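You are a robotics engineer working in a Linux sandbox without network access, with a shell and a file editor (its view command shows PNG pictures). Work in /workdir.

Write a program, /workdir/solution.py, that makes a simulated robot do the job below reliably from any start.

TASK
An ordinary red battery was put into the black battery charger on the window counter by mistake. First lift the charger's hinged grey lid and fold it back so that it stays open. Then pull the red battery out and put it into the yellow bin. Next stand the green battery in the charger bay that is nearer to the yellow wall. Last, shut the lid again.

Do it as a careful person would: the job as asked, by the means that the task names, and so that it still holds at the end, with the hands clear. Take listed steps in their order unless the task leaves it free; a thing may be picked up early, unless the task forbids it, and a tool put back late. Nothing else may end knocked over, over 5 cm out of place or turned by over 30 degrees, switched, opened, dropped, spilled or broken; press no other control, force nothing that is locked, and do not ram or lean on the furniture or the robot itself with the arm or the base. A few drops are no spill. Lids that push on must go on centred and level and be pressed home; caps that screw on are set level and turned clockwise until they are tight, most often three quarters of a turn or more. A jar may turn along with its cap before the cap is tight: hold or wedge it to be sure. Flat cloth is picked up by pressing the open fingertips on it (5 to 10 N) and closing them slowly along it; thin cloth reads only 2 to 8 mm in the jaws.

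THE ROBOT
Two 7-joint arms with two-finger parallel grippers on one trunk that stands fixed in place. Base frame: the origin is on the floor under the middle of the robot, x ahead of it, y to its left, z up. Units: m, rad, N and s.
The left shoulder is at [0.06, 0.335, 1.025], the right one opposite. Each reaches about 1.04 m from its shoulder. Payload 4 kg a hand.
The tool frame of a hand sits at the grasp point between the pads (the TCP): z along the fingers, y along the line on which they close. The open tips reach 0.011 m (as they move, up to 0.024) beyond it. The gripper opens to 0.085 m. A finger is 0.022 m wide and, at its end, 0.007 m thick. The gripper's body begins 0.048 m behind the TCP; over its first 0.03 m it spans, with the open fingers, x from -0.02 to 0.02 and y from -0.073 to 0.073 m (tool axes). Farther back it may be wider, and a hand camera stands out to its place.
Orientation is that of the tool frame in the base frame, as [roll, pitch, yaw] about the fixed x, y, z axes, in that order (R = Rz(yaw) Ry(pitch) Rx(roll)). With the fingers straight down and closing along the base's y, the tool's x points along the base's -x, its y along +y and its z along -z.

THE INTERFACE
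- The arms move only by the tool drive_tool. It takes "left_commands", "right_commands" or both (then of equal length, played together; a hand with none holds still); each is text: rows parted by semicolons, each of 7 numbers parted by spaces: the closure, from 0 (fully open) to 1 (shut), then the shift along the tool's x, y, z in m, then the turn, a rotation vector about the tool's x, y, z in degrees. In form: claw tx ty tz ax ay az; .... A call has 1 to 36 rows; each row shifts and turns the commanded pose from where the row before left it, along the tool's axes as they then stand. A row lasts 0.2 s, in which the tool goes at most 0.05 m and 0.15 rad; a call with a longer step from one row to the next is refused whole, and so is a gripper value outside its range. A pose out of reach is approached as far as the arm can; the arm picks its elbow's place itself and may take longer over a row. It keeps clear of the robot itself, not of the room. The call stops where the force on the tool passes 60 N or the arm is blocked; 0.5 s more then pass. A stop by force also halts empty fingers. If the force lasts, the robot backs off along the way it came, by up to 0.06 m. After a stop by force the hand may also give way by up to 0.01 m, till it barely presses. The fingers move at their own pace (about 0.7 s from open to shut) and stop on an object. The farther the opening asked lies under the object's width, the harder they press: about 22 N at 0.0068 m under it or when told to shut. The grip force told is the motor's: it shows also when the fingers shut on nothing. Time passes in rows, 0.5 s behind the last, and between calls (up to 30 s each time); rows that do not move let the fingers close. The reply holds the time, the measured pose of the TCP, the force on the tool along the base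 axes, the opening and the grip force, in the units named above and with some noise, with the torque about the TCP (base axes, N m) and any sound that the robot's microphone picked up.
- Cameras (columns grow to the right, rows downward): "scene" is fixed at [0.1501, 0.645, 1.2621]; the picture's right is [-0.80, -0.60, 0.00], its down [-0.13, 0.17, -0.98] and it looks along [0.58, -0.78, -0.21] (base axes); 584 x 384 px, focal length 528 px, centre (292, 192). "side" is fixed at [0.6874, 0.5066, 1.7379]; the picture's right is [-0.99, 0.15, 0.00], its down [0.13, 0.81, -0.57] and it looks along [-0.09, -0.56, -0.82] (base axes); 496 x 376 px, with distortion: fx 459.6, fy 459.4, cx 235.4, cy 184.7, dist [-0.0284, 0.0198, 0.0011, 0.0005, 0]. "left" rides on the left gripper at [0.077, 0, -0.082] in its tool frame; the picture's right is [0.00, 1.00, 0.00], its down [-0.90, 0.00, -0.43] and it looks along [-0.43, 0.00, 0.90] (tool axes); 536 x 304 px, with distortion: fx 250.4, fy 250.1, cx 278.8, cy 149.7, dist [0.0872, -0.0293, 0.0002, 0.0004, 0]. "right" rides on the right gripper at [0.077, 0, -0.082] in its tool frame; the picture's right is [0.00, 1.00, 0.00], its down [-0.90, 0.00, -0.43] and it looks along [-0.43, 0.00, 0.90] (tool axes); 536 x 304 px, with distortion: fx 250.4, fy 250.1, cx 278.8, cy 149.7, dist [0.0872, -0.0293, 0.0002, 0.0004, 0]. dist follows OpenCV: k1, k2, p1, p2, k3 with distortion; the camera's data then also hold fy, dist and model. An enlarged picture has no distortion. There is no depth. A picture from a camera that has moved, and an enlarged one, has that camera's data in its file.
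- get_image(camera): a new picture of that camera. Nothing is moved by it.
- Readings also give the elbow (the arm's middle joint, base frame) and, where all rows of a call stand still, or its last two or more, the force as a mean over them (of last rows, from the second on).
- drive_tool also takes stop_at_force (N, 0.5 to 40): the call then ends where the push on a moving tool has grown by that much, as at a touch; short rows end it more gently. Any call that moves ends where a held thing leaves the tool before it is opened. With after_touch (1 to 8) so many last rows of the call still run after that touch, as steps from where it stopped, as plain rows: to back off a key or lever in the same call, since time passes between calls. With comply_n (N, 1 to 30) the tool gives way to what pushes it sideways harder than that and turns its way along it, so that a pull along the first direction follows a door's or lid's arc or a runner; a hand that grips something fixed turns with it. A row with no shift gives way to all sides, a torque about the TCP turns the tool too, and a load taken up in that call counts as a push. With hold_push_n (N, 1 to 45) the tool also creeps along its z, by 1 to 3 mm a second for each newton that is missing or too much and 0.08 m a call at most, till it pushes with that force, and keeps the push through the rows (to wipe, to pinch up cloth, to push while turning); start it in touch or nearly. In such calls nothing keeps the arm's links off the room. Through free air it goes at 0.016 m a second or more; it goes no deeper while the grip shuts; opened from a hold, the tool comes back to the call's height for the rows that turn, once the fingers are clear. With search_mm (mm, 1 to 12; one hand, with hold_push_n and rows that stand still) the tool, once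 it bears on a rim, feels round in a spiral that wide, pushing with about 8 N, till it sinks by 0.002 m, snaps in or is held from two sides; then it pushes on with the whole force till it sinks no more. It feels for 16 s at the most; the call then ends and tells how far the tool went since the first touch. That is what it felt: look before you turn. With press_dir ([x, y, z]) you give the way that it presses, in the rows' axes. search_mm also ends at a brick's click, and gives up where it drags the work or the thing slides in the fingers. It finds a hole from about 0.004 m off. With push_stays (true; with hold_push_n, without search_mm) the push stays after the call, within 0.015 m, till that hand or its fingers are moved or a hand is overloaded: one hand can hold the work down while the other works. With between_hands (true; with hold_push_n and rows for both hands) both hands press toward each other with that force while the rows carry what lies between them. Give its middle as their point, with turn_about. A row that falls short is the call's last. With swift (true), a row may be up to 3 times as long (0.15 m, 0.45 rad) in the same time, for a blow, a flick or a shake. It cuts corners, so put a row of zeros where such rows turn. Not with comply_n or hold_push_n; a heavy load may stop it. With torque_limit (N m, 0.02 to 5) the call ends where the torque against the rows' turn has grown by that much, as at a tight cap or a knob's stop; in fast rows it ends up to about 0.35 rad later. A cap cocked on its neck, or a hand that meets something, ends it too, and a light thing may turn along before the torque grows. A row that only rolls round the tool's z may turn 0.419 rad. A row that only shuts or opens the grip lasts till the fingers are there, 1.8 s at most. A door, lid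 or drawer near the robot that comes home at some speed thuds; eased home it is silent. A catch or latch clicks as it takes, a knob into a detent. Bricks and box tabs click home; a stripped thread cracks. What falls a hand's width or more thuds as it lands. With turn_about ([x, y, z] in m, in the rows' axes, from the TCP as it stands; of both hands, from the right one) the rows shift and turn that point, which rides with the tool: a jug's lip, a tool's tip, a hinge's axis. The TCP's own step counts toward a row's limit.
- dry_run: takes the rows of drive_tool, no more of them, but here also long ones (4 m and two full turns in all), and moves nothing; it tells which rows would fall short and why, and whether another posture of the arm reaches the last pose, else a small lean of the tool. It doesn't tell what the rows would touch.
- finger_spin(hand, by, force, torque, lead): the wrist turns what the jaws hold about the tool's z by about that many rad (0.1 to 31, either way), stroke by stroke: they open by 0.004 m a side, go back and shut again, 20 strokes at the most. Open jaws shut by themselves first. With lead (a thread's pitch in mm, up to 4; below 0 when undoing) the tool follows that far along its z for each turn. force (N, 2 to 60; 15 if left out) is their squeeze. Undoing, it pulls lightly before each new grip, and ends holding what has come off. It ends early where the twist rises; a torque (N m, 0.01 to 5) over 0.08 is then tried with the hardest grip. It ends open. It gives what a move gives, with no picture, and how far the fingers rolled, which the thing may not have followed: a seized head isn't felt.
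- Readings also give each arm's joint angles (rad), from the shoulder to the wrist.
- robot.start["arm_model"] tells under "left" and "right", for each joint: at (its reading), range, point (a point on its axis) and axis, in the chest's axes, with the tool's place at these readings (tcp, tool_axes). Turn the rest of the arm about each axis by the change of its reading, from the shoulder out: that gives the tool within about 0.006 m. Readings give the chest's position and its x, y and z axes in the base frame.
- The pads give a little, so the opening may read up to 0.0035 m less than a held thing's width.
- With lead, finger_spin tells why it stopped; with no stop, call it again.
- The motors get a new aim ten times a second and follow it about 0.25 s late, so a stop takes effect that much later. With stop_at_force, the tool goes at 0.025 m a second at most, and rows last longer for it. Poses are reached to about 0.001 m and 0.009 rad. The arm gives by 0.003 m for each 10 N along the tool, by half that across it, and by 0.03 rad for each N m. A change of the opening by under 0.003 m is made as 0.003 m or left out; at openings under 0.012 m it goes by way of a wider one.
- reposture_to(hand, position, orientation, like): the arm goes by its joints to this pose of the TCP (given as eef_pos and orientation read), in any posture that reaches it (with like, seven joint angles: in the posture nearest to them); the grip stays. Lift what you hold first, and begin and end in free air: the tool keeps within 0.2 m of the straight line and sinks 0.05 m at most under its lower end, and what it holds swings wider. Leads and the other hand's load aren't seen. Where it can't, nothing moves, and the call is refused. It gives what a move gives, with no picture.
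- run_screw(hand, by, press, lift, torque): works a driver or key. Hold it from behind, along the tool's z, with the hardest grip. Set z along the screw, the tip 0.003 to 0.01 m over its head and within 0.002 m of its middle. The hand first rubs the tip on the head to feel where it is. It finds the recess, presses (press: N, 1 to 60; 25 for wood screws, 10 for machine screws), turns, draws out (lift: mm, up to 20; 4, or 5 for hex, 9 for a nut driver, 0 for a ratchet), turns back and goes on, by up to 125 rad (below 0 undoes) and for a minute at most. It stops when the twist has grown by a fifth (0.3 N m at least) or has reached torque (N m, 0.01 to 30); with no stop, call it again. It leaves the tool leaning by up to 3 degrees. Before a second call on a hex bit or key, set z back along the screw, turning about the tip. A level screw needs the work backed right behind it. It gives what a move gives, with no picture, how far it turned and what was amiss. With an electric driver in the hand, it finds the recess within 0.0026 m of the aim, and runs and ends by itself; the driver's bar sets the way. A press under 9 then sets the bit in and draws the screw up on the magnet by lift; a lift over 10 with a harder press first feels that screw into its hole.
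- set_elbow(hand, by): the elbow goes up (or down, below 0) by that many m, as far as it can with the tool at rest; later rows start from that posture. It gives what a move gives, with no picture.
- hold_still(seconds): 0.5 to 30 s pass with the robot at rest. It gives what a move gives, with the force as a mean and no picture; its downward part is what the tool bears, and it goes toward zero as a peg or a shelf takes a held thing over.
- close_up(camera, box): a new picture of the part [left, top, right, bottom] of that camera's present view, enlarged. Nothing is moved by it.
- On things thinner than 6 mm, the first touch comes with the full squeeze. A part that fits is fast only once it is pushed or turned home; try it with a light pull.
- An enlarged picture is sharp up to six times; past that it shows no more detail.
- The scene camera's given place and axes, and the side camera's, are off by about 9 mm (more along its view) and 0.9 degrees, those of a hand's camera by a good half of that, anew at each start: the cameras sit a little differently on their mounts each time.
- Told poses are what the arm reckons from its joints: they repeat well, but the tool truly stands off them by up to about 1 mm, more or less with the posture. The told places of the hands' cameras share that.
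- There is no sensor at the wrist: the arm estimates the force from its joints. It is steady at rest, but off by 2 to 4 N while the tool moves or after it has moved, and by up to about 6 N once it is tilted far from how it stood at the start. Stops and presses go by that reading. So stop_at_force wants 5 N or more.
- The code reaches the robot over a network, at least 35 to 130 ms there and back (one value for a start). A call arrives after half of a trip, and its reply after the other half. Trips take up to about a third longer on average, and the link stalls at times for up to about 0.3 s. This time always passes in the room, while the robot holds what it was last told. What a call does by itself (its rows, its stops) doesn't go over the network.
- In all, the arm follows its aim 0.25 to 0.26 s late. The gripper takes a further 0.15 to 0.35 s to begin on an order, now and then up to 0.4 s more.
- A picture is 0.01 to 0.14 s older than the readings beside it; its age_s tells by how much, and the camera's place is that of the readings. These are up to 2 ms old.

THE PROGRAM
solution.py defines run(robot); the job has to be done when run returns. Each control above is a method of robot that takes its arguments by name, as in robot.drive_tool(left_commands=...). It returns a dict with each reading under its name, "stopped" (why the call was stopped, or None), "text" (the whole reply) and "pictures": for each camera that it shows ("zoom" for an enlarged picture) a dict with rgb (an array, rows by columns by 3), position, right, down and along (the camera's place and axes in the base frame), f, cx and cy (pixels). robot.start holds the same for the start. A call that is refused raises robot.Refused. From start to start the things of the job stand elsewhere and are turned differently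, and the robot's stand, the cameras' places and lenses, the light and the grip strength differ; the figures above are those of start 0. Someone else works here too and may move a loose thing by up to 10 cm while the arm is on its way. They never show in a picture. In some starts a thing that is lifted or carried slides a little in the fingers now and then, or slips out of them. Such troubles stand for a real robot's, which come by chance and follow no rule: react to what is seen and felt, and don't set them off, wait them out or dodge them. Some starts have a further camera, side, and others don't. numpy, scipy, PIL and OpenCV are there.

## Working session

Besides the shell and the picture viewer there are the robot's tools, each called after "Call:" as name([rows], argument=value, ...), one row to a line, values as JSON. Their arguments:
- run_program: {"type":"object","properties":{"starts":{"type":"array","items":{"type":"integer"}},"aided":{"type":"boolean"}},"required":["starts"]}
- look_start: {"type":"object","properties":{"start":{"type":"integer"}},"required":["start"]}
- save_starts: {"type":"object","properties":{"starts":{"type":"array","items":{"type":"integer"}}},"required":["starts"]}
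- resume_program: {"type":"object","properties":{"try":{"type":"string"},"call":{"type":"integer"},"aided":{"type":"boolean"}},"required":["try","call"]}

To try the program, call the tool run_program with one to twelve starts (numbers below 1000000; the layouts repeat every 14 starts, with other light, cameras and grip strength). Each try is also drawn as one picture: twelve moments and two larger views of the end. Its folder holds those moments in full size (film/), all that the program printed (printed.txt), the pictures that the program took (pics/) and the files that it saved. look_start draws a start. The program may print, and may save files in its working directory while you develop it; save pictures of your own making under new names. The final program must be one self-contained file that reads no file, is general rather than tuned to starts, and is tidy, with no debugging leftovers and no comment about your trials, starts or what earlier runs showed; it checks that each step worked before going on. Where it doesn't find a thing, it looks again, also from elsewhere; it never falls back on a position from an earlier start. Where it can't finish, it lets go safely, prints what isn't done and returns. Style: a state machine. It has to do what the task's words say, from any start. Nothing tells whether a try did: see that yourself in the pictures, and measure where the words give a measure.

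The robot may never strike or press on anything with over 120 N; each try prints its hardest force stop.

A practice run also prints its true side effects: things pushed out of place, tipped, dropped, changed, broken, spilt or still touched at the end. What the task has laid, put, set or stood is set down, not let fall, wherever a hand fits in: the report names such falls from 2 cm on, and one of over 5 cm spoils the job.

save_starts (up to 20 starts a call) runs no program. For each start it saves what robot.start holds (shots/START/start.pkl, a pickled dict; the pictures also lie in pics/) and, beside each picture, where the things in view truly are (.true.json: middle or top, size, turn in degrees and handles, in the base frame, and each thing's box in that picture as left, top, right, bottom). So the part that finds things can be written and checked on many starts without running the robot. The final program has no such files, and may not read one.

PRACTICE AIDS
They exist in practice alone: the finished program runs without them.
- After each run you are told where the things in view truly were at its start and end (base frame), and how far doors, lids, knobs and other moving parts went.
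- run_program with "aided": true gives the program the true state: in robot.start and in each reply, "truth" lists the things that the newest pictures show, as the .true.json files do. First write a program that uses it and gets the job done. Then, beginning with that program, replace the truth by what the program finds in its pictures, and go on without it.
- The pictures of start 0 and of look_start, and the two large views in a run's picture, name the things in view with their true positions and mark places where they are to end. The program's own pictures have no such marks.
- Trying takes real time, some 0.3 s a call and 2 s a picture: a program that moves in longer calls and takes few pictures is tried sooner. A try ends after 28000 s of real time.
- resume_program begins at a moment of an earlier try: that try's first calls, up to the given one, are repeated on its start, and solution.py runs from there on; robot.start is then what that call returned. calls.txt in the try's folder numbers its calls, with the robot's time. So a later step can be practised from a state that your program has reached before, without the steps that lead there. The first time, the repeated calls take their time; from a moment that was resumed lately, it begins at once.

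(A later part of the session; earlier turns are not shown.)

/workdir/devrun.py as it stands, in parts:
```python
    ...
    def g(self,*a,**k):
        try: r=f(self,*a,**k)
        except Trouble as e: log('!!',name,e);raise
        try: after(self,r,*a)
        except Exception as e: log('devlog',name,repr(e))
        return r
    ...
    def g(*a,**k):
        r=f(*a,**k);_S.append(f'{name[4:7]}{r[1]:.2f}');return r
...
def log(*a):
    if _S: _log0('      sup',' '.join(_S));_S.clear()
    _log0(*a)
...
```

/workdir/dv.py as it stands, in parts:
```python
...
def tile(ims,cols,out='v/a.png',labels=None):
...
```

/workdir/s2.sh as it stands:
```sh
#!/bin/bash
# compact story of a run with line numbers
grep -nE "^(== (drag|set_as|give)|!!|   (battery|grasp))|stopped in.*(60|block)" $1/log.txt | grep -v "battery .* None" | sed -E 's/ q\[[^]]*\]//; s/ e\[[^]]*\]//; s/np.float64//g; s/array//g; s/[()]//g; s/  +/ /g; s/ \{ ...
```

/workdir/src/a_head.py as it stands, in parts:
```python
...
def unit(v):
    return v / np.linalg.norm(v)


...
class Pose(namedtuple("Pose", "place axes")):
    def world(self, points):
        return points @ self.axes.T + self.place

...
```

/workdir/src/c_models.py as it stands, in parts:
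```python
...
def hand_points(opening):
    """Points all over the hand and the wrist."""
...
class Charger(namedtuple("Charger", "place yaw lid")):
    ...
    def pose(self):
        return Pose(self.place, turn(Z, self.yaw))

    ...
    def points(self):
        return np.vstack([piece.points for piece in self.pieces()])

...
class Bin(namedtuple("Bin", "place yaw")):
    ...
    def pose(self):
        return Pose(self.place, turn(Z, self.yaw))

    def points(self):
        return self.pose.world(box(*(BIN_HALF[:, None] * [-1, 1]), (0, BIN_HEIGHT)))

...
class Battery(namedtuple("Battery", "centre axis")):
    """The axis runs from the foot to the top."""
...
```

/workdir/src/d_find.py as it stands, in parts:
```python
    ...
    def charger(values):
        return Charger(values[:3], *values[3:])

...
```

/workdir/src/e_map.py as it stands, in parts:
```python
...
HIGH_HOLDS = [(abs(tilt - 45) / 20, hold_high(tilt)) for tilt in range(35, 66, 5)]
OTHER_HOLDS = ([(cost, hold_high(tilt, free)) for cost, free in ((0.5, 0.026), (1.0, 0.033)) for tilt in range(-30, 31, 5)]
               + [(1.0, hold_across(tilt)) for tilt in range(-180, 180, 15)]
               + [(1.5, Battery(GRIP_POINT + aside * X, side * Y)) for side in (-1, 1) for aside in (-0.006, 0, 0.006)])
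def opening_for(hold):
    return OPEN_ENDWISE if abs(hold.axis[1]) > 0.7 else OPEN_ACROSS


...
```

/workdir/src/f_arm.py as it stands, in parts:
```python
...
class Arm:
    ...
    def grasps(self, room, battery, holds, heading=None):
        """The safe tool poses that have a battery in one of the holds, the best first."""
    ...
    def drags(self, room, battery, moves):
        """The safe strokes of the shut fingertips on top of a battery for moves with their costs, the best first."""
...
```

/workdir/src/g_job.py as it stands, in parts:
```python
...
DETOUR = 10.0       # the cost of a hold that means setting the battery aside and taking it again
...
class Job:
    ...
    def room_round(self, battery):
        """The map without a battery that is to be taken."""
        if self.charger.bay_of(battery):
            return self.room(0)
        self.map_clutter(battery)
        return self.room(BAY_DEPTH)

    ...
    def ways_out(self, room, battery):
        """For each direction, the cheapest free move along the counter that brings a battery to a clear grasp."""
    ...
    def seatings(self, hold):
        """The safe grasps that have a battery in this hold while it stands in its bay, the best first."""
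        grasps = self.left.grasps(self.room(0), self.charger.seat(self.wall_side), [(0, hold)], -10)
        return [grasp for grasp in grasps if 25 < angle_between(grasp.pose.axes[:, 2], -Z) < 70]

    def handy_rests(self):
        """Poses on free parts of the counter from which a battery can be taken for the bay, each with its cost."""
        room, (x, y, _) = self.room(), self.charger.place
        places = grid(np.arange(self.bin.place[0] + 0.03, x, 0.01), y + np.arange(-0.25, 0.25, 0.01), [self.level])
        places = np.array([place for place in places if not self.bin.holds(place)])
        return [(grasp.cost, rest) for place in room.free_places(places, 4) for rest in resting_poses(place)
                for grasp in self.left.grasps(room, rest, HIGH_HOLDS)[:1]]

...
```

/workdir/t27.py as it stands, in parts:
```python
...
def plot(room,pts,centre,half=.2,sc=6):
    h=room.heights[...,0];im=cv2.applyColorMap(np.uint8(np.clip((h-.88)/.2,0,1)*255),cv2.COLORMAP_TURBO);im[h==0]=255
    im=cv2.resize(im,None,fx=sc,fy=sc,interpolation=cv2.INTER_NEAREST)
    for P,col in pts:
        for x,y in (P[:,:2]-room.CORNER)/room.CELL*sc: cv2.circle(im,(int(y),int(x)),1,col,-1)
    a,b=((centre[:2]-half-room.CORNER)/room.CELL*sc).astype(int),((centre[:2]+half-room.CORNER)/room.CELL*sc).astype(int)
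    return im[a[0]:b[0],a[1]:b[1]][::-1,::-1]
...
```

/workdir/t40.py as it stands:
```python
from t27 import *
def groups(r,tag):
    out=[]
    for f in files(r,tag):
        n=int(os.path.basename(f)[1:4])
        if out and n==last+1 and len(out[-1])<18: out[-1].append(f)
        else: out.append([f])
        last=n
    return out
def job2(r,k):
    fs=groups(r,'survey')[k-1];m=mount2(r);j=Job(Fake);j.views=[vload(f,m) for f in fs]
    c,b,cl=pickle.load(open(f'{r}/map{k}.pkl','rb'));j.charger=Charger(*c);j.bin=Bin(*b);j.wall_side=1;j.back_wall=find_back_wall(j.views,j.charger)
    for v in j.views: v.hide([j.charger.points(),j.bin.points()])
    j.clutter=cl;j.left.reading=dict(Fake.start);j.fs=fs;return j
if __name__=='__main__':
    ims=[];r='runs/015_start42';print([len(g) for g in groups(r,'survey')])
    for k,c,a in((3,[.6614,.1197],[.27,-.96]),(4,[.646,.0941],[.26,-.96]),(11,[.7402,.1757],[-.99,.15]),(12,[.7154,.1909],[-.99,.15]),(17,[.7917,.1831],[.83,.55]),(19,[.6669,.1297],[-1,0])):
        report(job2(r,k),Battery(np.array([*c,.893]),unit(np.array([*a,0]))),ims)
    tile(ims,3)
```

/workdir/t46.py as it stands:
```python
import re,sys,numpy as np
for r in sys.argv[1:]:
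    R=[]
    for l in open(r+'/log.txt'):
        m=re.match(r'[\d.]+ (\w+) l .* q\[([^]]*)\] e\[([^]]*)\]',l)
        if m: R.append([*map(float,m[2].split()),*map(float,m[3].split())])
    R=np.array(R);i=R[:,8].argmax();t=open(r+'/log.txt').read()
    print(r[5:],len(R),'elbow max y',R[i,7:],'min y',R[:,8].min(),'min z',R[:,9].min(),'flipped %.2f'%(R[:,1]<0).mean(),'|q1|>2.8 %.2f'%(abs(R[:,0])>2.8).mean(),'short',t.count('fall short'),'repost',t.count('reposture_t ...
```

Call:
run_program(starts=[35,39,56,66], aided=true)

```text
start 35: the program ran to its end; ended at 189 s after 141 calls; force stops 0; side effects: none; picture: runs/016_start35/film.png
truly, at the start (base frame, m): battery charger lid middle [0.853, 0.17, 0.973], turned to -0.0 degrees (shut 0.0, open 100.0); battery middle [0.838, 0.2, 0.94], turned 0.0 degrees; parts bin middle [0.591, -0.081, 0.925], turned 178.0 degrees; rechargeable battery middle [0.796, 0.295, 0.905], turned -69.0 degrees; battery charger first bay top [0.838, 0.2, 0.915], turned -90.0 degrees; hard disk middle [0.598, -0.35, 0.965], turned -90.0 degrees; light bulb middle [0.618, 0.31, 0.945], turned -90.0 degrees
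truly, at the end (base frame, m): battery charger lid middle [0.853, 0.17, 0.973], turned to -0.0 degrees (shut 0.0, open 100.0); parts bin middle [0.591, -0.081, 0.925], turned 178.0 degrees; rechargeable battery middle [0.839, 0.199, 0.94], turned -97.0 degrees; battery charger first bay top [0.838, 0.2, 0.915], turned -90.0 degrees; light bulb middle [0.618, 0.31, 0.945], turned -90.0 degrees; light bulb middle [0.618, 0.4, 0.945], turned -90.0 degrees; light bulb middle [0.618, 0.49, 0.945], turned -90.0 degrees; hard disk middle [0.598, -0.35, 0.965], turned -90.0 degrees; bulb rack middle [0.618, 0.4, 0.897], turned -90.0 degrees; disk stand middle [0.598, -0.35, 0.911], turned -90.0 degrees
truly, parts that move: battery charger lid turns from 0 (shut) to 100 (open) degrees: -0 at the start, -0 to 99.4 on the way, -0 at the end; bulb tester test switch turns from -28 (shut) to 28 (open) degrees: -28 at the start, -28 to -28 on the way, -28 at the end; camera head turns from -90 (shut) to 90 (open) degrees: -0 at the start, -0 to -0 on the way, -0 at the end; camera recorder left key slides from 0 (shut) to 3 (open) mm: -0 at the start, -0 to -0 on the way, -0 at the end; camera recorder right key slides from 0 (shut) to 3 (open) mm: -0 at the start, -0 to -0 on the way, -0 at the end; window counter first drawer slides from 0 (shut) to 335 (open) mm: 0 at the start, 0 to 0 on the way, 0 at the end; window counter second drawer slides from 0 (shut) to 335 (open) mm: 0 at the start, 0 to 0 on the way, 0 at the end; camera recorder record key slides from 0 (shut) to 3 (open) mm: -0 at the start, -0 to -0 on the way, -0 at the end
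Done: the red battery is in the bin, the green one in the charger, and the lid is shut.

start 39: the program ran to its end; ended at 192 s after 145 calls; force stops 0; side effects: none; picture: runs/016_start39/film.png
truly, at the start (base frame, m): battery charger lid middle [0.853, 0.12, 0.973], turned to -0.0 degrees (shut 0.0, open 100.0); battery middle [0.838, 0.15, 0.94], turned 0.0 degrees; parts bin middle [0.588, -0.179, 0.925], turned -172.0 degrees; rechargeable battery middle [0.772, 0.27, 0.905], turned 37.0 degrees; battery charger first bay top [0.838, 0.15, 0.915], turned -90.0 degrees; light bulb middle [0.618, 0.26, 0.945], turned -90.0 degrees; light bulb middle [0.618, 0.35, 0.945], turned -90.0 degrees; light bulb middle [0.618, 0.44, 0.945], turned -90.0 degrees; bulb rack middle [0.618, 0.35, 0.897], turned -90.0 degrees; hard disk middle [0.598, -0.4, 0.965], turned -90.0 degrees
truly, at the end (base frame, m): battery charger lid middle [0.853, 0.12, 0.973], turned to -0.0 degrees (shut 0.0, open 100.0); battery middle [0.599, -0.174, 0.909], turned -5.0 degrees; parts bin middle [0.588, -0.179, 0.925], turned -172.0 degrees; rechargeable battery middle [0.839, 0.15, 0.94], turned -45.0 degrees; battery charger first bay top [0.838, 0.15, 0.915], turned -90.0 degrees; light bulb middle [0.618, 0.35, 0.945], turned -90.0 degrees; light bulb middle [0.618, 0.26, 0.945], turned -90.0 degrees; light bulb middle [0.618, 0.44, 0.945], turned -90.0 degrees; hard disk middle [0.598, -0.4, 0.965], turned -90.0 degrees; bulb rack middle [0.618, 0.35, 0.897], turned -90.0 degrees; disk stand middle [0.598, -0.4, 0.911], turned -90.0 degrees
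truly, parts that move: battery charger lid turns from 0 (shut) to 100 (open) degrees: -0 at the start, -0 to 99.5 on the way, -0 at the end; bulb tester test switch turns from -28 (shut) to 28 (open) degrees: -28 at the start, -28 to -28 on the way, -28 at the end; camera head turns from -90 (shut) to 90 (open) degrees: -0 at the start, -0 to -0 on the way, -0 at the end; camera recorder left key slides from 0 (shut) to 3 (open) mm: -0 at the start, -0 to -0 on the way, -0 at the end; window counter first drawer slides from 0 (shut) to 335 (open) mm: 0 at the start, 0 to 0 on the way, 0 at the end; camera recorder right key slides from 0 (shut) to 3 (open) mm: -0 at the start, -0 to -0 on the way, -0 at the end; window counter second drawer slides from 0 (shut) to 335 (open) mm: 0 at the start, 0 to 0 on the way, 0 at the end; camera recorder record key slides from 0 (shut) to 3 (open) mm: -0 at the start, -0 to -0 on the way, -0 at the end
Done: the red battery is in the bin, the green one in the charger, and the lid is shut.

start 56: the program ran to its end; ended at 1249 s after 954 calls; force stops 0; side effects: none; picture: runs/016_start56/film.png
truly, at the start (base frame, m): battery charger lid middle [0.903, 0.12, 0.973], turned to -0.0 degrees (shut 0.0, open 100.0); battery middle [0.888, 0.15, 0.94], turned 0.0 degrees; parts bin middle [0.627, -0.043, 0.925], turned -163.0 degrees; rechargeable battery middle [0.829, 0.221, 0.905], turned -85.0 degrees; battery charger first bay top [0.888, 0.15, 0.915], turned -90.0 degrees; light bulb middle [0.668, 0.26, 0.945], turned -90.0 degrees; light bulb middle [0.668, 0.35, 0.945], turned -90.0 degrees
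truly, at the end (base frame, m): battery charger lid middle [0.957, 0.12, 1.027], turned to 99.2 degrees (shut 0.0, open 100.0); battery middle [0.636, -0.038, 0.897], turned -91.0 degrees; parts bin middle [0.627, -0.043, 0.925], turned -163.0 degrees; rechargeable battery middle [0.745, 0.193, 0.893], turned -99.0 degrees; battery charger first bay top [0.888, 0.15, 0.915], turned -90.0 degrees; light bulb middle [0.668, 0.35, 0.945], turned -90.0 degrees; light bulb middle [0.668, 0.26, 0.945], turned -90.0 degrees; light bulb middle [0.668, 0.44, 0.945], turned -90.0 degrees; hard disk middle [0.648, -0.4, 0.965], turned -90.0 degrees; bulb rack middle [0.668, 0.35, 0.897], turned -90.0 degrees; disk stand middle [0.648, -0.4, 0.911], turned -90.0 degrees
truly, parts that move: battery charger lid turns from 0 (shut) to 100 (open) degrees: -0 at the start, -0 to 99.2 on the way, 99.2 at the end; camera head turns from -90 (shut) to 90 (open) degrees: -0 at the start, -0 to -0 on the way, -0 at the end; bulb tester test switch turns from -28 (shut) to 28 (open) degrees: -28 at the start, -28 to -28 on the way, -28 at the end; window counter first drawer slides from 0 (shut) to 335 (open) mm: 0 at the start, 0 to 0 on the way, 0 at the end; window counter second drawer slides from 0 (shut) to 335 (open) mm: 0 at the start, 0 to 0 on the way, 0 at the end; camera recorder left key slides from 0 (shut) to 3 (open) mm: -0 at the start, -0 to -0 on the way, -0 at the end; camera recorder right key slides from 0 (shut) to 3 (open) mm: -0 at the start, -0 to -0 on the way, -0 at the end
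TAKE_GREEN: the battery slipped out of the fingers
Not done: stand the green battery in its bay; shut the lid.

start 66: the program ran to its end; ended at 833 s after 626 calls; force stops 0; side effects: none; picture: runs/016_start66/film.png
truly, at the start (base frame, m): battery charger lid middle [0.903, 0.07, 0.973], turned to -0.0 degrees (shut 0.0, open 100.0); battery middle [0.888, 0.1, 0.94], turned 0.0 degrees; parts bin middle [0.611, -0.112, 0.925], turned -172.0 degrees; rechargeable battery middle [0.736, 0.224, 0.905], turned 34.0 degrees; battery charger first bay top [0.888, 0.1, 0.915], turned -90.0 degrees; light bulb middle [0.668, 0.21, 0.945], turned -90.0 degrees; light bulb middle [0.668, 0.3, 0.945], turned -90.0 degrees
truly, at the end (base frame, m): battery charger lid middle [0.903, 0.07, 0.973], turned to -0.0 degrees (shut 0.0, open 100.0); battery middle [0.599, -0.113, 0.909], turned 29.0 degrees; parts bin middle [0.611, -0.112, 0.925], turned -172.0 degrees; rechargeable battery middle [0.888, 0.101, 0.94], turned 4.0 degrees; battery charger first bay top [0.888, 0.1, 0.915], turned -90.0 degrees; light bulb middle [0.668, 0.3, 0.945], turned -90.0 degrees; light bulb middle [0.668, 0.39, 0.945], turned -90.0 degrees; light bulb middle [0.668, 0.21, 0.945], turned -90.0 degrees; hard disk middle [0.648, -0.45, 0.965], turned -90.0 degrees; bulb rack middle [0.668, 0.3, 0.897], turned -90.0 degrees; disk stand middle [0.648, -0.45, 0.911], turned -90.0 degrees
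truly, parts that move: battery charger lid turns from 0 (shut) to 100 (open) degrees: -0 at the start, -0 to 98.9 on the way, -0 at the end; bulb tester test switch turns from -28 (shut) to 28 (open) degrees: -28 at the start, -28 to -28 on the way, -28 at the end; window counter first drawer slides from 0 (shut) to 335 (open) mm: 0 at the start, 0 to 0 on the way, 0 at the end; window counter second drawer slides from 0 (shut) to 335 (open) mm: 0 at the start, 0 to 0 on the way, 0 at the end; camera head turns from -90 (shut) to 90 (open) degrees: -0 at the start, -0 to -0 on the way, -0 at the end; camera recorder left key slides from 0 (shut) to 3 (open) mm: -0 at the start, -0 to -0 on the way, -0 at the end; camera recorder right key slides from 0 (shut) to 3 (open) mm: -0 at the start, -0 to -0 on the way, -0 at the end
SET_ASIDE: the battery slipped out of the fingers
Done: the red battery is in the bin, the green one in the charger, and the lid is shut.
```

```bash
cd /workdir; N=60 ./s2.sh runs/016_start56; echo; N=50 ./s2.sh runs/016_start66; python3 t46.py runs/016_*
```

```text
87: battery red [0.8865, 0.1499, 0.9396], [0., 0., 1.] [-1.5, -0.1, -0.4], 0
103: grasp cost [0.33, 0.41, 0.5] 60
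140: battery green [0.8287, 0.2211, 0.905 ], [0., 0., 1.] [-0.3, 0.1, 0. ], 0
155:!! drive the battery slipped out of the fingers
243: battery green [0.8685, 0.2507, 0.893 ], [ 0.99, -0.14, -0. ] [ 0.5, -0.3, 0. ], 90
244: grasp cost [] 0
245:== drag_out
338: battery green [0.8103, 0.2366, 0.893 ], [ 0.99, -0.15, -0. ] [ 0.3, -0.4, 0. ], 90
339: grasp cost [] 0
340:== drag_out
433: battery green [0.8062, 0.2337, 0.893 ], [ 0.99, -0.14, -0. ] [0.2, 0.7, 0. ], 90
434: grasp cost [] 0
435:== drag_out
528: battery green [0.8048, 0.2273, 0.893 ], [ 0.99, -0.14, -0. ] [-0.2, 0.3, 0. ], 90
529: grasp cost [] 0
530:== drag_out
623: battery green [0.7994, 0.222 , 0.893 ], [ 0.99, -0.15, -0. ] [-0.6, 0. , 0. ], 90
624: grasp cost [] 0
625:== drag_out
718: battery green [0.7939, 0.2173, 0.893 ], [ 0.99, -0.14, -0. ] [-0.1, 0.3, 0. ], 90
719: grasp cost [] 0
720:== drag_out
814: battery green [0.78 , 0.1989, 0.893 ], [ 0.99, -0.15, -0. ] [ 0. , -0.1, 0. ], 90
815: grasp cost [] 0
816:== drag_out
910: battery green [0.7507, 0.1914, 0.893 ], [ 0.99, -0.16, -0. ] [ 0.7, -0.6, 0. ], 90
911: grasp cost [] 0
912:== drag_out
1005: battery green [0.7782, 0.1867, 0.893 ], [ 0.99, -0.16, -0. ] [ 0.2, -0.3, 0. ], 90
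1006: grasp cost [] 0
1007:== drag_out
1101: battery green [0.7487, 0.1922, 0.893 ], [ 0.99, -0.15, -0. ] [0.7, 0.2, 0. ], 90
1102: grasp cost [] 0
1103:== drag_out
1196: battery green [0.775 , 0.1881, 0.893 ], [ 0.99, -0.15, -0. ] [-0. , 0.1, 0. ], 90
1197: grasp cost [] 0
1198:== drag_out
1214:== give_up

87: battery red [0.8866, 0.0994, 0.9397], [0., 0., 1.] [-1.4, -0.6, -0.3], 0
103: grasp cost [0.35, 0.38, 0.52] 54
143: battery green [0.7368, 0.2238, 0.905 ], [0., 0., 1.] [ 0.8, -0.2, 0. ], 0
159: grasp cost [15.89, 15.95, 16.19] 4
161:== set_aside
164:!! drive the battery slipped out of the fingers
251: battery green [0.7279, 0.2834, 0.893 ], [-0.17, 0.99, 0. ] [-0.1, 0.4, 0. ], 90
252: grasp cost [45.53, 47.74, 50.25] 4
253:== drag_out
346: battery green [0.7309, 0.2812, 0.893 ], [-0.16, 0.99, 0. ] [-1.1, 0.2, 0. ], 90
347: grasp cost [48.21, 50.2, 50.28] 4
348:== drag_out
441: battery green [0.7345, 0.285 , 0.893 ], [-0.14, 0.99, -0. ] [-0.5, -0. , 0. ], 90
442: grasp cost [54.18, 54.66, 62.83] 4
443:== drag_out
536: battery green [0.7015, 0.1431, 0.893 ], [-0.03, 1. , 0. ] [0.5, 0.1, 0. ], 90
537: grasp cost [48.02, 48.79, 53.43] 4
538:== drag_out
631: battery green [0.7111, 0.115 , 0.893 ], [-0.04, 1. , 0. ] [0.1, 2. , 0. ], 90
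647: grasp cost [14.31, 48.99, 50.93] 4
649:== set_aside
739: battery green [0.6997, 0.0743, 0.893 ], [-1. , -0.04, -0. ] [-0.3, 1.3, 0. ], 90
755: grasp cost [6.05, 6.29, 6.31] 4
805: battery green [0.8871, 0.1014, 0.9394], [0., 0., 1.] [-0.9, 0.4, -0.6], 0
016_start35 64 elbow max y [0.23 0.61 1.29] min y 0.17 min z 1.27 flipped 0.14 |q1|>2.8 0.00 short 0 repost 1 elb 0
016_start39 65 elbow max y [0.19 0.62 1.3 ] min y 0.13 min z 1.19 flipped 0.14 |q1|>2.8 0.00 short 1 repost 1 elb 0
016_start56 384 elbow max y [0.28 0.64 1.22] min y -0.07 min z 1.06 flipped 0.82 |q1|>2.8 0.05 short 0 repost 2 elb 3
016_start66 256 elbow max y [0.17 0.59 1.34] min y -0.08 min z 1.11 flipped 0.71 |q1|>2.8 0.04 short 0 repost 2 elb 1
```

```bash
cd /workdir && for r in runs/016_start56 runs/016_start66; do awk '/^== drag_out/{p=1} /^== survey|^== give/{p=0} p' $r/log.txt | grep -E "^==|dragout l" | grep -E "==|stop_at" | sed -E 's/ q\[[^]]*\]//; s/ e\[[^]]*\]//; s/ o-?0[^ ]* g[^ ]*//; s/dragout l//; s/  +/ /g' | awk '/==/{n=0;print "--";next} {n++; if(n>=2) print}' | cut -c1-170 | head -42; done; sed -n 140,157p runs/016_start56/log.txt | cut -c1-220
```

```text
--
233.3 [0.8649 0.25 0.9281] t25 h-0 F[-0.9, -1.1, -1.1] {'stop_at_force': 6.0} ["stopped in row 13 (left hand): the force on the tool changed by as much as was asked; the 
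237.3 [0.8068 0.2358 0.9283] t25 h-0 F[-0.5, -1.8, 1.2] {'stop_at_force': 15} 
--
336.5 [0.8117 0.2396 0.9313] t25 h-14 F[-1.6, -0.4, 0.2] {'stop_at_force': 6.0} ["stopped in row 14 (left hand): the force on the tool changed by as much as was asked; th
339.1 [0.7964 0.2143 0.9288] t25 h-14 F[-1.7, -0.3, -0.1] {'stop_at_force': 15} 
--
440.3 [0.8082 0.2367 0.9311] t25 h-15 F[-0.5, -0.6, -1.0] {'stop_at_force': 6.0} ["stopped in row 13 (left hand): the force on the tool changed by as much as was asked; t
443.0 [0.8043 0.2074 0.9292] t25 h-15 F[-1.4, -1.2, -2.2] {'stop_at_force': 15} 
--
536.5 [0.8066 0.2296 0.9311] t25 h-15 F[-0.9, -0.6, -0.1] {'stop_at_force': 6.0} ["stopped in row 14 (left hand): the force on the tool changed by as much as was asked; t
539.5 [0.7917 0.2034 0.9294] t25 h-15 F[-1.1, -1.0, -0.9] {'stop_at_force': 15} 
--
632.0 [0.8035 0.22 0.9309] t15 h-14 F[-1.9, -0.6, 0.1] {'stop_at_force': 6.0} ["stopped in row 14 (left hand): the force on the tool changed by as much as was asked; the 
634.7 [0.7879 0.1944 0.9285] t15 h-14 F[-1.6, -0.2, -1.9] {'stop_at_force': 15} 
--
729.2 [0.7975 0.2154 0.931 ] t15 h-15 F[-1.5, 0.0, -0.3] {'stop_at_force': 6.0} ["stopped in row 14 (left hand): the force on the tool changed by as much as was asked; th
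731.9 [0.783 0.1902 0.931 ] t15 h-14 F[1.1, -0.5, 3.2] {'stop_at_force': 15} 
--
833.5 [0.784 0.1997 0.9311] t15 h-1 F[-0.4, -1.0, 0.0] {'stop_at_force': 6.0} ["stopped in row 14 (left hand): the force on the tool changed by as much as was asked; the 
836.3 [0.755 0.192 0.931] t15 h-0 F[1.6, -1.5, 3.0] {'stop_at_force': 15} 
--
936.2 [0.7554 0.1922 0.9308] t15 h-0 F[-1.6, -0.4, -1.2] {'stop_at_force': 6.0} ["stopped in row 14 (left hand): the force on the tool changed by as much as was asked; th
938.7 [0.7847 0.1871 0.931 ] t15 h-0 F[-2.9, 0.1, 2.8] {'stop_at_force': 15} 
--
1037.2 [0.7834 0.1865 0.9309] t15 h0 F[-2.5, -1.2, 0.5] {'stop_at_force': 6.0} ["stopped in row 14 (left hand): the force on the tool changed by as much as was asked; the
1039.9 [0.7535 0.1915 0.9311] t15 h0 F[-0.8, -0.6, 2.6] {'stop_at_force': 15} 
--
1138.9 [0.7534 0.1919 0.9311] t15 h-1 F[-1.9, -0.8, -0.1] {'stop_at_force': 6.0} ["stopped in row 14 (left hand): the force on the tool changed by as much as was asked; t
1141.8 [0.7829 0.1875 0.9311] t15 h-0 F[-1.3, -0.7, 3.2] {'stop_at_force': 15} 
--
1239.1 [0.7797 0.1881 0.931 ] t15 h-0 F[-2.2, -1.0, 0.6] {'stop_at_force': 6.0} ["stopped in row 13 (left hand): the force on the tool changed by as much as was asked; th
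1241.8 [0.7506 0.1928 0.9309] t15 h-0 F[-0.4, -0.5, 2.4] {'stop_at_force': 15} 
--
253.3 [0.734 0.2803 0.932 ] t15 h44 F[1.2, 0.7, 1.0] {'stop_at_force': 6.0} ["stopped in row 12 (left hand): the force on the tool changed by as much as was asked; the co
256.4 [0.7783 0.2707 0.9289] t15 h44 F[0.3, -0.8, -0.4] {'stop_at_force': 15} 
--
355.1 [0.7376 0.2793 0.9306] t15 h44 F[0.4, -0.1, -0.1] {'stop_at_force': 6.0} ["stopped in row 14 (left hand): the force on the tool changed by as much as was asked; the
358.4 [0.7752 0.3027 0.9278] t15 h45 F[0.5, 0.1, -0.4] {'stop_at_force': 15} 
--
458.4 [0.7388 0.2692 0.929 ] t5 h29 F[0.7, -0.4, 2.4] {'stop_at_force': 6.0} ["stopped in row 14 (left hand): the force on the tool changed by as much as was asked; the c
466.0 [0.701 0.124 0.9289] t5 h30 F[0.2, 1.5, 6.6] {'stop_at_force': 15} 
--
573.6 [0.7038 0.1261 0.9285] t5 h10 F[1.3, 1.0, 1.4] {'stop_at_force': 6.0} ["stopped in row 14 (left hand): the force on the tool changed by as much as was asked; the co
576.3 [0.7046 0.0965 0.9282] t5 h10 F[0.4, 2.9, 5.0] {'stop_at_force': 15} 
   battery green (array([0.8287, 0.2211, 0.905 ]), array([0., 0., 1.])) (array([-0.3,  0.1,  0. ]), 0)
120.4 takegreen l [0.7237 0.3003 1.0581] t40 h-40 F[0.3, -0.9, 0.1] o0.0374 g0.1 q[-0.8  1.1 -1.6  1.3  1.   1.1  0.2] e[0.31 0.59 1.23]   
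      err [ 0.6  0.1 -0.3] [0.  0.  0.2]
   dry 'every row is in reach'
122.3 takegreen l [0.8225 0.2307 0.9806] t40 h-60 F[-1.1, -2.3, -1.2] o0.0374 g0.1 q[-0.4  1.3 -1.6  0.6  1.   1.3  0.8] e[0.43 0.49 1.14]   
      err [-0.1 -1.  -0.7] [-0.   0.1 -0.2]
      sup bat0.85
123.1 takegreen l [0.8226 0.2319 0.9807] t40 h-60 F[-1.2, -2.5, -0.9] o0.0374 g0.1 q[-0.4  1.3 -1.6  0.6  1.   1.3  0.8] e[0.43 0.49 1.14]   
      err [-0.4  0.3 -0.6] [ 0.2 -0.  -0.1]
126.3 takegreen l [0.8231 0.2321 0.9311] t40 h-59 F[-1.2, -1.1, -0.6] o0.0374 g0.1 q[-0.4  1.4 -1.6  0.8  1.   1.2  0.8] e[0.43 0.51 1.11]  {'stop_at_force': 6.0} 
      err [ 0.1  0.5 -0.2] [ 0.3 -0.1  0.4]
      sup bat0.99
127.5 takegreen l [0.8231 0.2323 0.9309] t40 h-60 F[-1.2, -1.4, 0.2] o0.0259 g33.7 q[-0.4  1.4 -1.6  0.7  1.   1.2  0.8] e[0.43 0.51 1.11]   
      err [ 0.1  0.5 -0.3] [-0.3  0.3 -0.1]
129.6 takegreen l [0.8223 0.2317 0.9819] t40 h-60 F[-0.7, 0.6, -2.1] o0.0 g27.8 q[-0.4  1.3 -1.6  0.7  1.   1.3  0.8] e[0.43 0.49 1.14]   ['stopped in row 7 (left hand): the held thing left the tool; the commanded pose i
!! drive the battery slipped out of the fingers
!! take the battery slipped out of the fingers
!! take_green the battery slipped out of the fingers
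```

```bash
cd /workdir && cat > t51.py <<'E'
from t40 import *
import sys,re
r=sys.argv[1];B=[];k=0
for l in open(r+'/log.txt'):
    if l.startswith('== survey'): k+=1
    m=re.match(r'   battery (\w+) \(array\(\[([^]]*)\]\), array\(\[([^]]*)\]',l)
    if m and k>1: B.append((k,Battery(np.array(m[2].split(','),float),unit(np.array(m[3].split(','),float)))))
ims=[]
for i in map(int,sys.argv[2:]):
    k,b=B[i];j=job2(r,k);j.left.leftmost=j.charger.place[1]+.335;room=j.room_round(b);m=j.ways_out(room,b);s=j.left.drags(room,b,m);g=j.left.grasps(room,b,HIGH_HOLDS+OTHER_HOLDS)
    print(k,b.centre,'grasps',[(round(x.cost,1),th(x.pose.axes),opening_for(x.hold)) for x in g[:2]],'moves',[(round(c,1),(v[:2]*100).round().tolist()) for c,v in m],s and (th(s[0][0].axes),((s[0][1].place-s[0][0].place)*100).round()))
    P=[(b.points(),(0,160,0))]
    if s: P+=[(s[0][0].world(hand_points(0)[:300]),(255,0,255)),(b.points()+s[0][1].place-s[0][0].place,(0,0,0))]
    ims.append(plot(room,P,np.array([.77,.2]),.2,5))
tile(ims,3)
E
python3 t51.py runs/016_start56 0 1 3 6 7 8
```

```text
2 [0.8685 0.2507 0.893 ] grasps [(np.float64(41.8), (30, -8, 0.5), 0.038), (np.float64(45.3), (30, -8, -0.5), 0.038)] moves [(np.float64(23.6), [10.0, -1.0]), (np.float64(16.4), [-8.0, 5.0]), (np.float64(8.1), [-7.0, 1.0]), (np.float64(7.1), [-6.0, -1.0]), (np.float64(8.6), [-6.0, -5.0]), (np.float64(11.0), [3.0, -2.0])] ((25, -15, 0.0), array([-6., -1.,  0.]))
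3 [0.8103 0.2366 0.893 ] grasps [(np.float64(2.3), (18, 24, 0.3), 0.038), (np.float64(3.3), (15, -9, 0.3), 0.038)] moves [(np.float64(8.9), [3.0, -0.0]), (np.float64(12.5), [0.0, 3.0]), (np.float64(9.7), [-1.0, 3.0]), (np.float64(7.5), [-2.0, 2.0]), (np.float64(8.2), [-3.0, 2.0]), (np.float64(10.0), [-3.0, 0.0]), (np.float64(7.8), [-3.0, -1.0]), (np.float64(6.8), [-2.0, -2.0]), (np.float64(6.5), [-2.0, -3.0]), (np.float64(6.8), [-0.0, -3.0]), (np.float64(9.2), [1.0, -3.0]), (np.float64(12.3), [2.0, -2.0]), (np.float64(11.3), [3.0, -2.0])] ((25, -15, 0.3), array([-2., -3.,  0.]))
5 [0.8048 0.2273 0.893 ] grasps [(np.float64(2.0), (15, -8, 0.3), 0.038), (np.float64(2.1), (18, 25, 0.3), 0.038)] moves [(np.float64(10.3), [3.0, -0.0]), (np.float64(10.0), [3.0, 1.0]), (np.float64(10.0), [2.0, 3.0]), (np.float64(9.9), [0.0, 3.0]), (np.float64(8.0), [-1.0, 3.0]), (np.float64(7.6), [-2.0, 2.0]), (np.float64(11.1), [-3.0, 2.0]), (np.float64(8.6), [-3.0, -1.0]), (np.float64(6.8), [-2.0, -2.0]), (np.float64(6.5), [-2.0, -3.0]), (np.float64(6.5), [-0.0, -3.0]), (np.float64(7.2), [1.0, -3.0]), (np.float64(8.5), [2.0, -2.0])] ((25, -15, 0.3), array([-2., -3.,  0.]))
8 [0.78   0.1989 0.893 ] grasps [(np.float64(2.3), (18, 24, 0.3), 0.038), (np.float64(3.2), (15, -9, 0.3), 0.038)] moves [(np.float64(3.8), [3.0, -0.0]), (np.float64(4.9), [3.0, 1.0]), (np.float64(5.7), [2.0, 2.0]), (np.float64(6.7), [2.0, 3.0]), (np.float64(8.2), [0.0, 3.0]), (np.float64(6.6), [-3.0, 0.0]), (np.float64(5.2), [-3.0, -1.0]), (np.float64(5.9), [-2.0, -2.0]), (np.float64(6.5), [-2.0, -3.0]), (np.float64(6.3), [-0.0, -3.0]), (np.float64(6.1), [1.0, -3.0]), (np.float64(5.7), [2.0, -2.0]), (np.float64(4.9), [3.0, -2.0])] ((15, 0, 0.3), array([-3., -1.,  0.]))
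9 [0.7507 0.1914 0.893 ] grasps [(np.float64(2.3), (18, 24, 0.3), 0.038), (np.float64(4.8), (18, 24, -0.3), 0.038)] moves [(np.float64(3.7), [3.0, -0.0]), (np.float64(5.2), [3.0, 1.0]), (np.float64(7.5), [2.0, 2.0]), (np.float64(10.9), [4.0, 6.0]), (np.float64(11.5), [-3.0, 4.0]), (np.float64(14.6), [-4.0, 2.0]), (np.float64(6.1), [-3.0, 0.0]), (np.float64(7.2), [-4.0, -1.0]), (np.float64(7.1), [-4.0, -3.0]), (np.float64(6.8), [-2.0, -3.0]), (np.float64(6.7), [-0.0, -3.0]), (np.float64(6.2), [1.0, -3.0]), (np.float64(5.5), [2.0, -2.0]), (np.float64(4.6), [3.0, -2.0])] ((15, 0, 0.3), array([ 3., -0.,  0.]))
10 [0.7782 0.1867 0.893 ] grasps [(np.float64(1.9), (15, -9, 0.3), 0.038), (np.float64(2.0), (18, 24, 0.3), 0.038)] moves [(np.float64(3.7), [3.0, -0.0]), (np.float64(4.9), [3.0, 1.0]), (np.float64(5.6), [2.0, 2.0]), (np.float64(6.5), [2.0, 3.0]), (np.float64(8.1), [0.0, 3.0]), (np.float64(9.4), [-1.0, 3.0]), (np.float64(11.0), [-2.0, 2.0]), (np.float64(6.6), [-3.0, 2.0]), (np.float64(4.1), [-3.0, 0.0]), (np.float64(4.9), [-3.0, -1.0]), (np.float64(5.8), [-2.0, -2.0]), (np.float64(6.1), [-2.0, -3.0]), (np.float64(6.3), [-0.0, -3.0]), (np.float64(5.9), [1.0, -3.0]), (np.float64(5.4), [2.0, -2.0]), (np.float64(4.9), [3.0, -2.0])] ((15, 0, 0.3), array([-3.,  0.,  0.]))
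```

View /workdir/v/a.png

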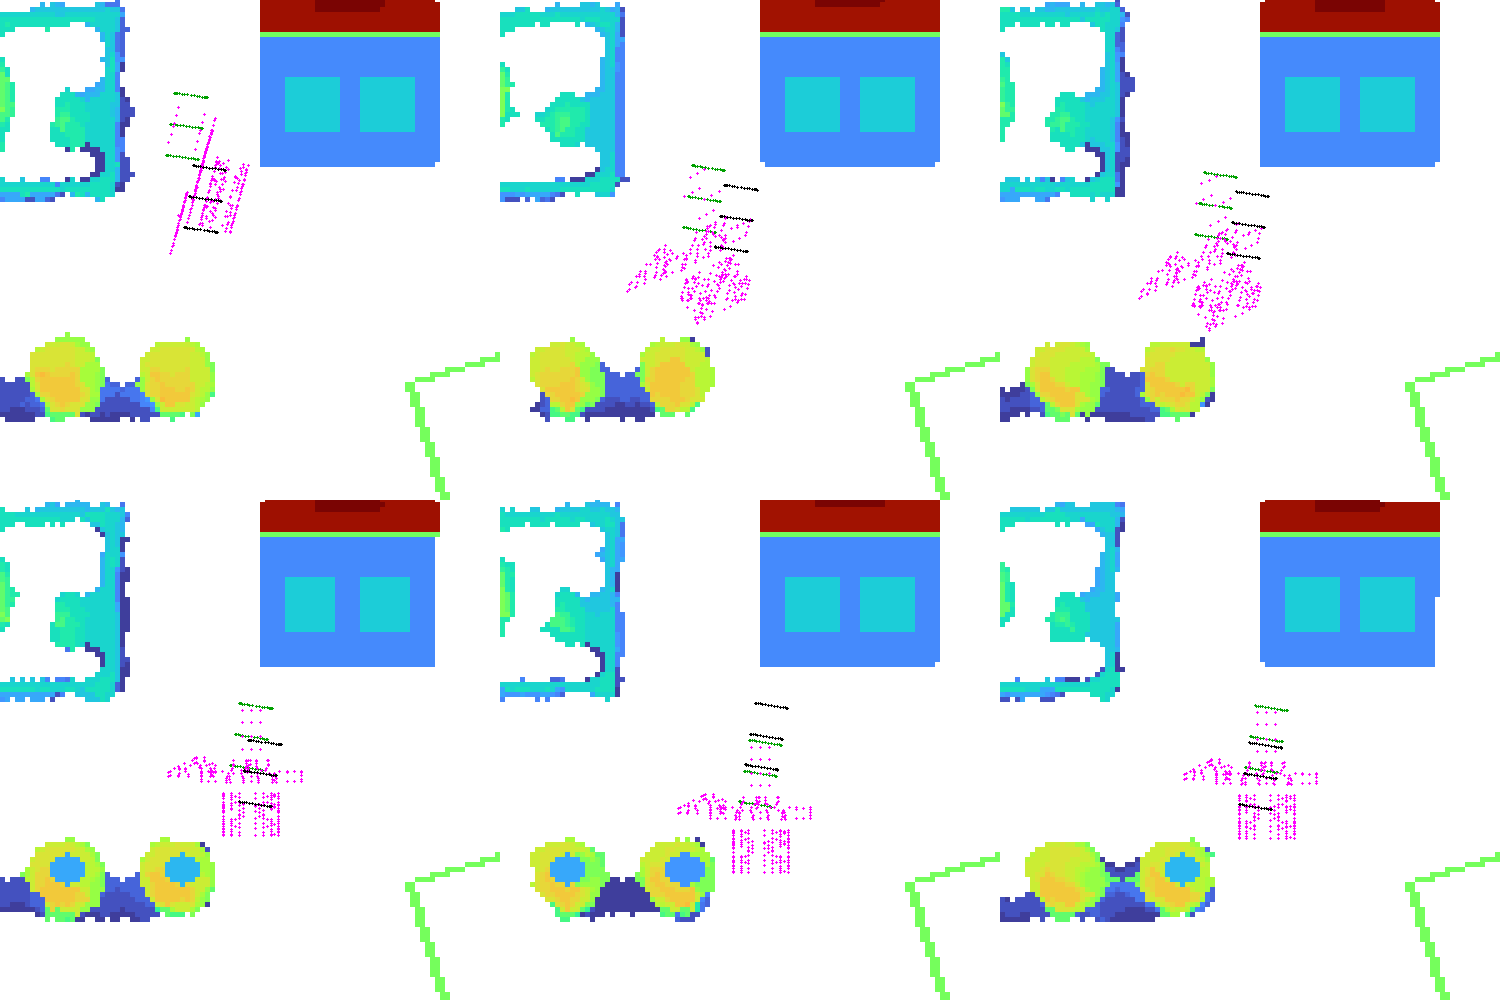

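```bash
cd /workdir && cat > t52.py <<'E'
import re,glob,numpy as np
# every drag: angle to the axis, length asked, length achieved
for r in sorted(glob.glob('runs/01[3-9]_*')+glob.glob('runs/02*')):
    last=None;drag=None;prev=None
    for l in open(r+'/log.txt'):
        m=re.match(r'   battery (\w+) \(array\(\[([^]]*)\]\), array\(\[([^]]*)\]',l)
        if m:
            c,a=np.array(m[2].split(','),float),np.array(m[3].split(','),float)
            if drag is not None and last is not None:
                mv=drag[0][:2];ang=np.degrees(np.arccos(min(abs(mv@last[1][:2])/np.linalg.norm(mv),1)))
                print(f'{r[5:8]}_{r[14:]} ang{ang:.0f} ask{np.linalg.norm(mv)*100:.1f} got{(c-last[0])[:2]@mv/np.linalg.norm(mv)*100:.1f} Fz{drag[1]} t{drag[2]}',end=' | ')
            last=c,a;drag=None
        m=re.match(r'[\d.]+ dragout l \[([^]]*)\] t(\d+) .*F\[([^]]*)\]',l)
        if m:
            p=np.array(m[1].split(),float)
            if "'stop_at_force': 15" in l: drag=(p-prev,m[3].split(', ')[2],m[2])
            prev=p
        if 'INDUCED' in l or 'slipped' in l: drag=None
E
python3 t52.py | tr '|' '\n' | sort -t'g' -k2 -n | awk '{printf "%s;", $0} NR%3==0{print ""}' | head -30
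```

```text
 ; 015_42 ang0 ask3.0 got3.1 Fz4.1 t40 ; 015_42 ang0 ask4.5 got3.9 Fz4.1 t25 ;
 016_56 ang0 ask3.0 got2.7 Fz3.2 t15 ; 016_56 ang0 ask3.0 got2.8 Fz2.8 t15 ; 016_56 ang0 ask3.0 got3.0 Fz2.6 t15 ;
 016_66 ang0 ask3.0 got2.8 Fz5.0 t5 ; 015_52 ang1 ask7.3 got7.4 Fz7.1 t41 ; 015_42 ang22 ask3.0 got3.1 Fz3.9 t55 ;
 016_56 ang22 ask6.0 got6.0 Fz1.2 t25 ; 016_56 ang23 ask3.0 got3.0 Fz3.0 t15 ; 016_66 ang23 ask15.0 got14.6 Fz6.6 t5 ;
 015_42 ang25 ask3.0 got2.9 Fz4.7 t15 ; 015_52 ang45 ask3.0 got3.2 Fz3.5 t25 ;015_42 ang47 ask2.9 got3.0 Fz4.6 t5 ;
 016_56 ang67 ask2.9 got0.5 Fz-0.1 t25 ; 016_56 ang67 ask3.0 got0.7 Fz-1.9 t15 ; 016_66 ang67 ask4.4 got0.5 Fz-0.4 t15 ;
 016_56 ang68 ask2.9 got2.3 Fz3.2 t15 ; 016_56 ang68 ask3.0 got0.7 Fz-0.9 t25 ; 016_66 ang68 ask4.5 got0.3 Fz-0.4 t15 ;
 015_43 ang90 ask3.0 got3.7 Fz1.5 t25 ; 016_56 ang90 ask3.0 got0.7 Fz-2.2 t25 ;
```

```bash
cd /workdir && cat > t53.py <<'E'
from t40 import *
r='runs/016_start56';j=job2(r,8);j.left.leftmost=j.charger.place[1]+.335
b=Battery(np.array([0.78,0.1989,0.893]),unit(np.array([.99,-.15,0])));room=j.room_round(b)
rests=j.handy_rests();print([(round(c,1),x.centre.round(3).tolist(),x.axis.round(1).tolist()) for c,x in rests])
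holds=HIGH_HOLDS+[(c+DETOUR,h) for c,h in OTHER_HOLDS];gs=j.left.grasps(room,b,holds);print(len(gs))
for g in gs[:12]:
    ch=[(round(c+x.cost,1),k) for k,(c,rest) in enumerate(rests) for x in j.left.grasps(room,rest,[(0,g.hold)])[:1]]
    print(round(g.cost,1),th(g.pose.axes),opening_for(g.hold),g.hold.axis.round(2),(g.hold.centre*1000).round(),len(j.seatings(g.hold)),ch)
print(sorted({(round(g.cost),opening_for(g.hold),tuple(g.hold.axis.round(1).tolist())) for g in gs}))
tile([plot(room,[(x.points(),(0,160,0)) for c,x in rests],np.array([.77,.1]),.33,5)],1)
E
python3 t53.py | cut -c1-1200
```

```text
[(np.float64(0.5), [0.766, 0.131, 0.905], [0.0, 0.0, 1.0]), (np.float64(41.5), [0.766, 0.131, 0.893], [-0.0, 1.0, 0.0]), (np.float64(46.3), [0.766, 0.131, 0.893], [-0.7, 0.7, 0.0]), (np.float64(3.8), [0.766, 0.131, 0.893], [-1.0, 0.0, 0.0]), (np.float64(0.9), [0.766, 0.061, 0.905], [0.0, 0.0, 1.0]), (np.float64(5.9), [0.766, 0.061, 0.893], [-0.0, 1.0, 0.0]), (np.float64(7.0), [0.766, 0.061, 0.893], [-0.7, 0.7, 0.0]), (np.float64(1.3), [0.766, 0.201, 0.905], [0.0, 0.0, 1.0]), (np.float64(83.5), [0.766, 0.201, 0.893], [-0.7, 0.7, 0.0]), (np.float64(38.5), [0.766, 0.201, 0.893], [-1.0, 0.0, 0.0]), (np.float64(6.1), [0.766, 0.201, 0.893], [-0.7, -0.7, 0.0]), (np.float64(1.8), [0.696, 0.141, 0.905], [0.0, 0.0, 1.0]), (np.float64(68.5), [0.696, 0.141, 0.893], [-0.0, 1.0, 0.0]), (np.float64(10.4), [0.696, 0.141, 0.893], [-0.7, 0.7, 0.0]), (np.float64(8.9), [0.696, 0.141, 0.893], [-1.0, 0.0, 0.0])]
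9
12.3 (18, 24, 0.3) 0.038 [0.97 0.   0.26] [ 0.  0. 19.] 0 []
13.2 (15, -9, 0.3) 0.038 [0.97 0.   0.26] [ 0.  0. 19.] 0 []
14.8 (18, -42, 0.3) 0.038 [0.97 0.   0.26] [ 0.  0. 19.] 0 []
16.0 (18, 24, -0.3) 0.038 [-0.97  0.    0.26] [ 0.  0. 19.] 0 []
47.1 (15, -9, -0.3) 0.038 [-0.97  0.    0.26] [ 0.  0. 19.] 0 []
48.7 (30, -9, 0.5) 0.038 [0.87 0.   0.5 ] [ 0.  0. 19.] 0 []
56.0 (18, -42, -0.3) 0.038 [-0.97  0.    0.26] [ 0.  0. 19.] 0 []
65.5 (30, -9, -0.5) 0.038 [-0.87  0.    0.5 ] [ 0.  0. 19.] 0 []
103.1 (45, -9, -0.7) 0.038 [-0.71  0.    0.71] [ 0.  0. 19.] 0 []
[(12, 0.038, (1.0, 0.0, 0.3)), (13, 0.038, (1.0, 0.0, 0.3)), (15, 0.038, (1.0, 0.0, 0.3)), (16, 0.038, (-1.0, 0.0, 0.3)), (47, 0.038, (-1.0, 0.0, 0.3)), (49, 0.038, (0.9, 0.0, 0.5)), (56, 0.038, (-1.0, 0.0, 0.3)), (65, 0.038, (-0.9, 0.0, 0.5)), (103, 0.038, (-0.7, 0.0, 0.7))]
```

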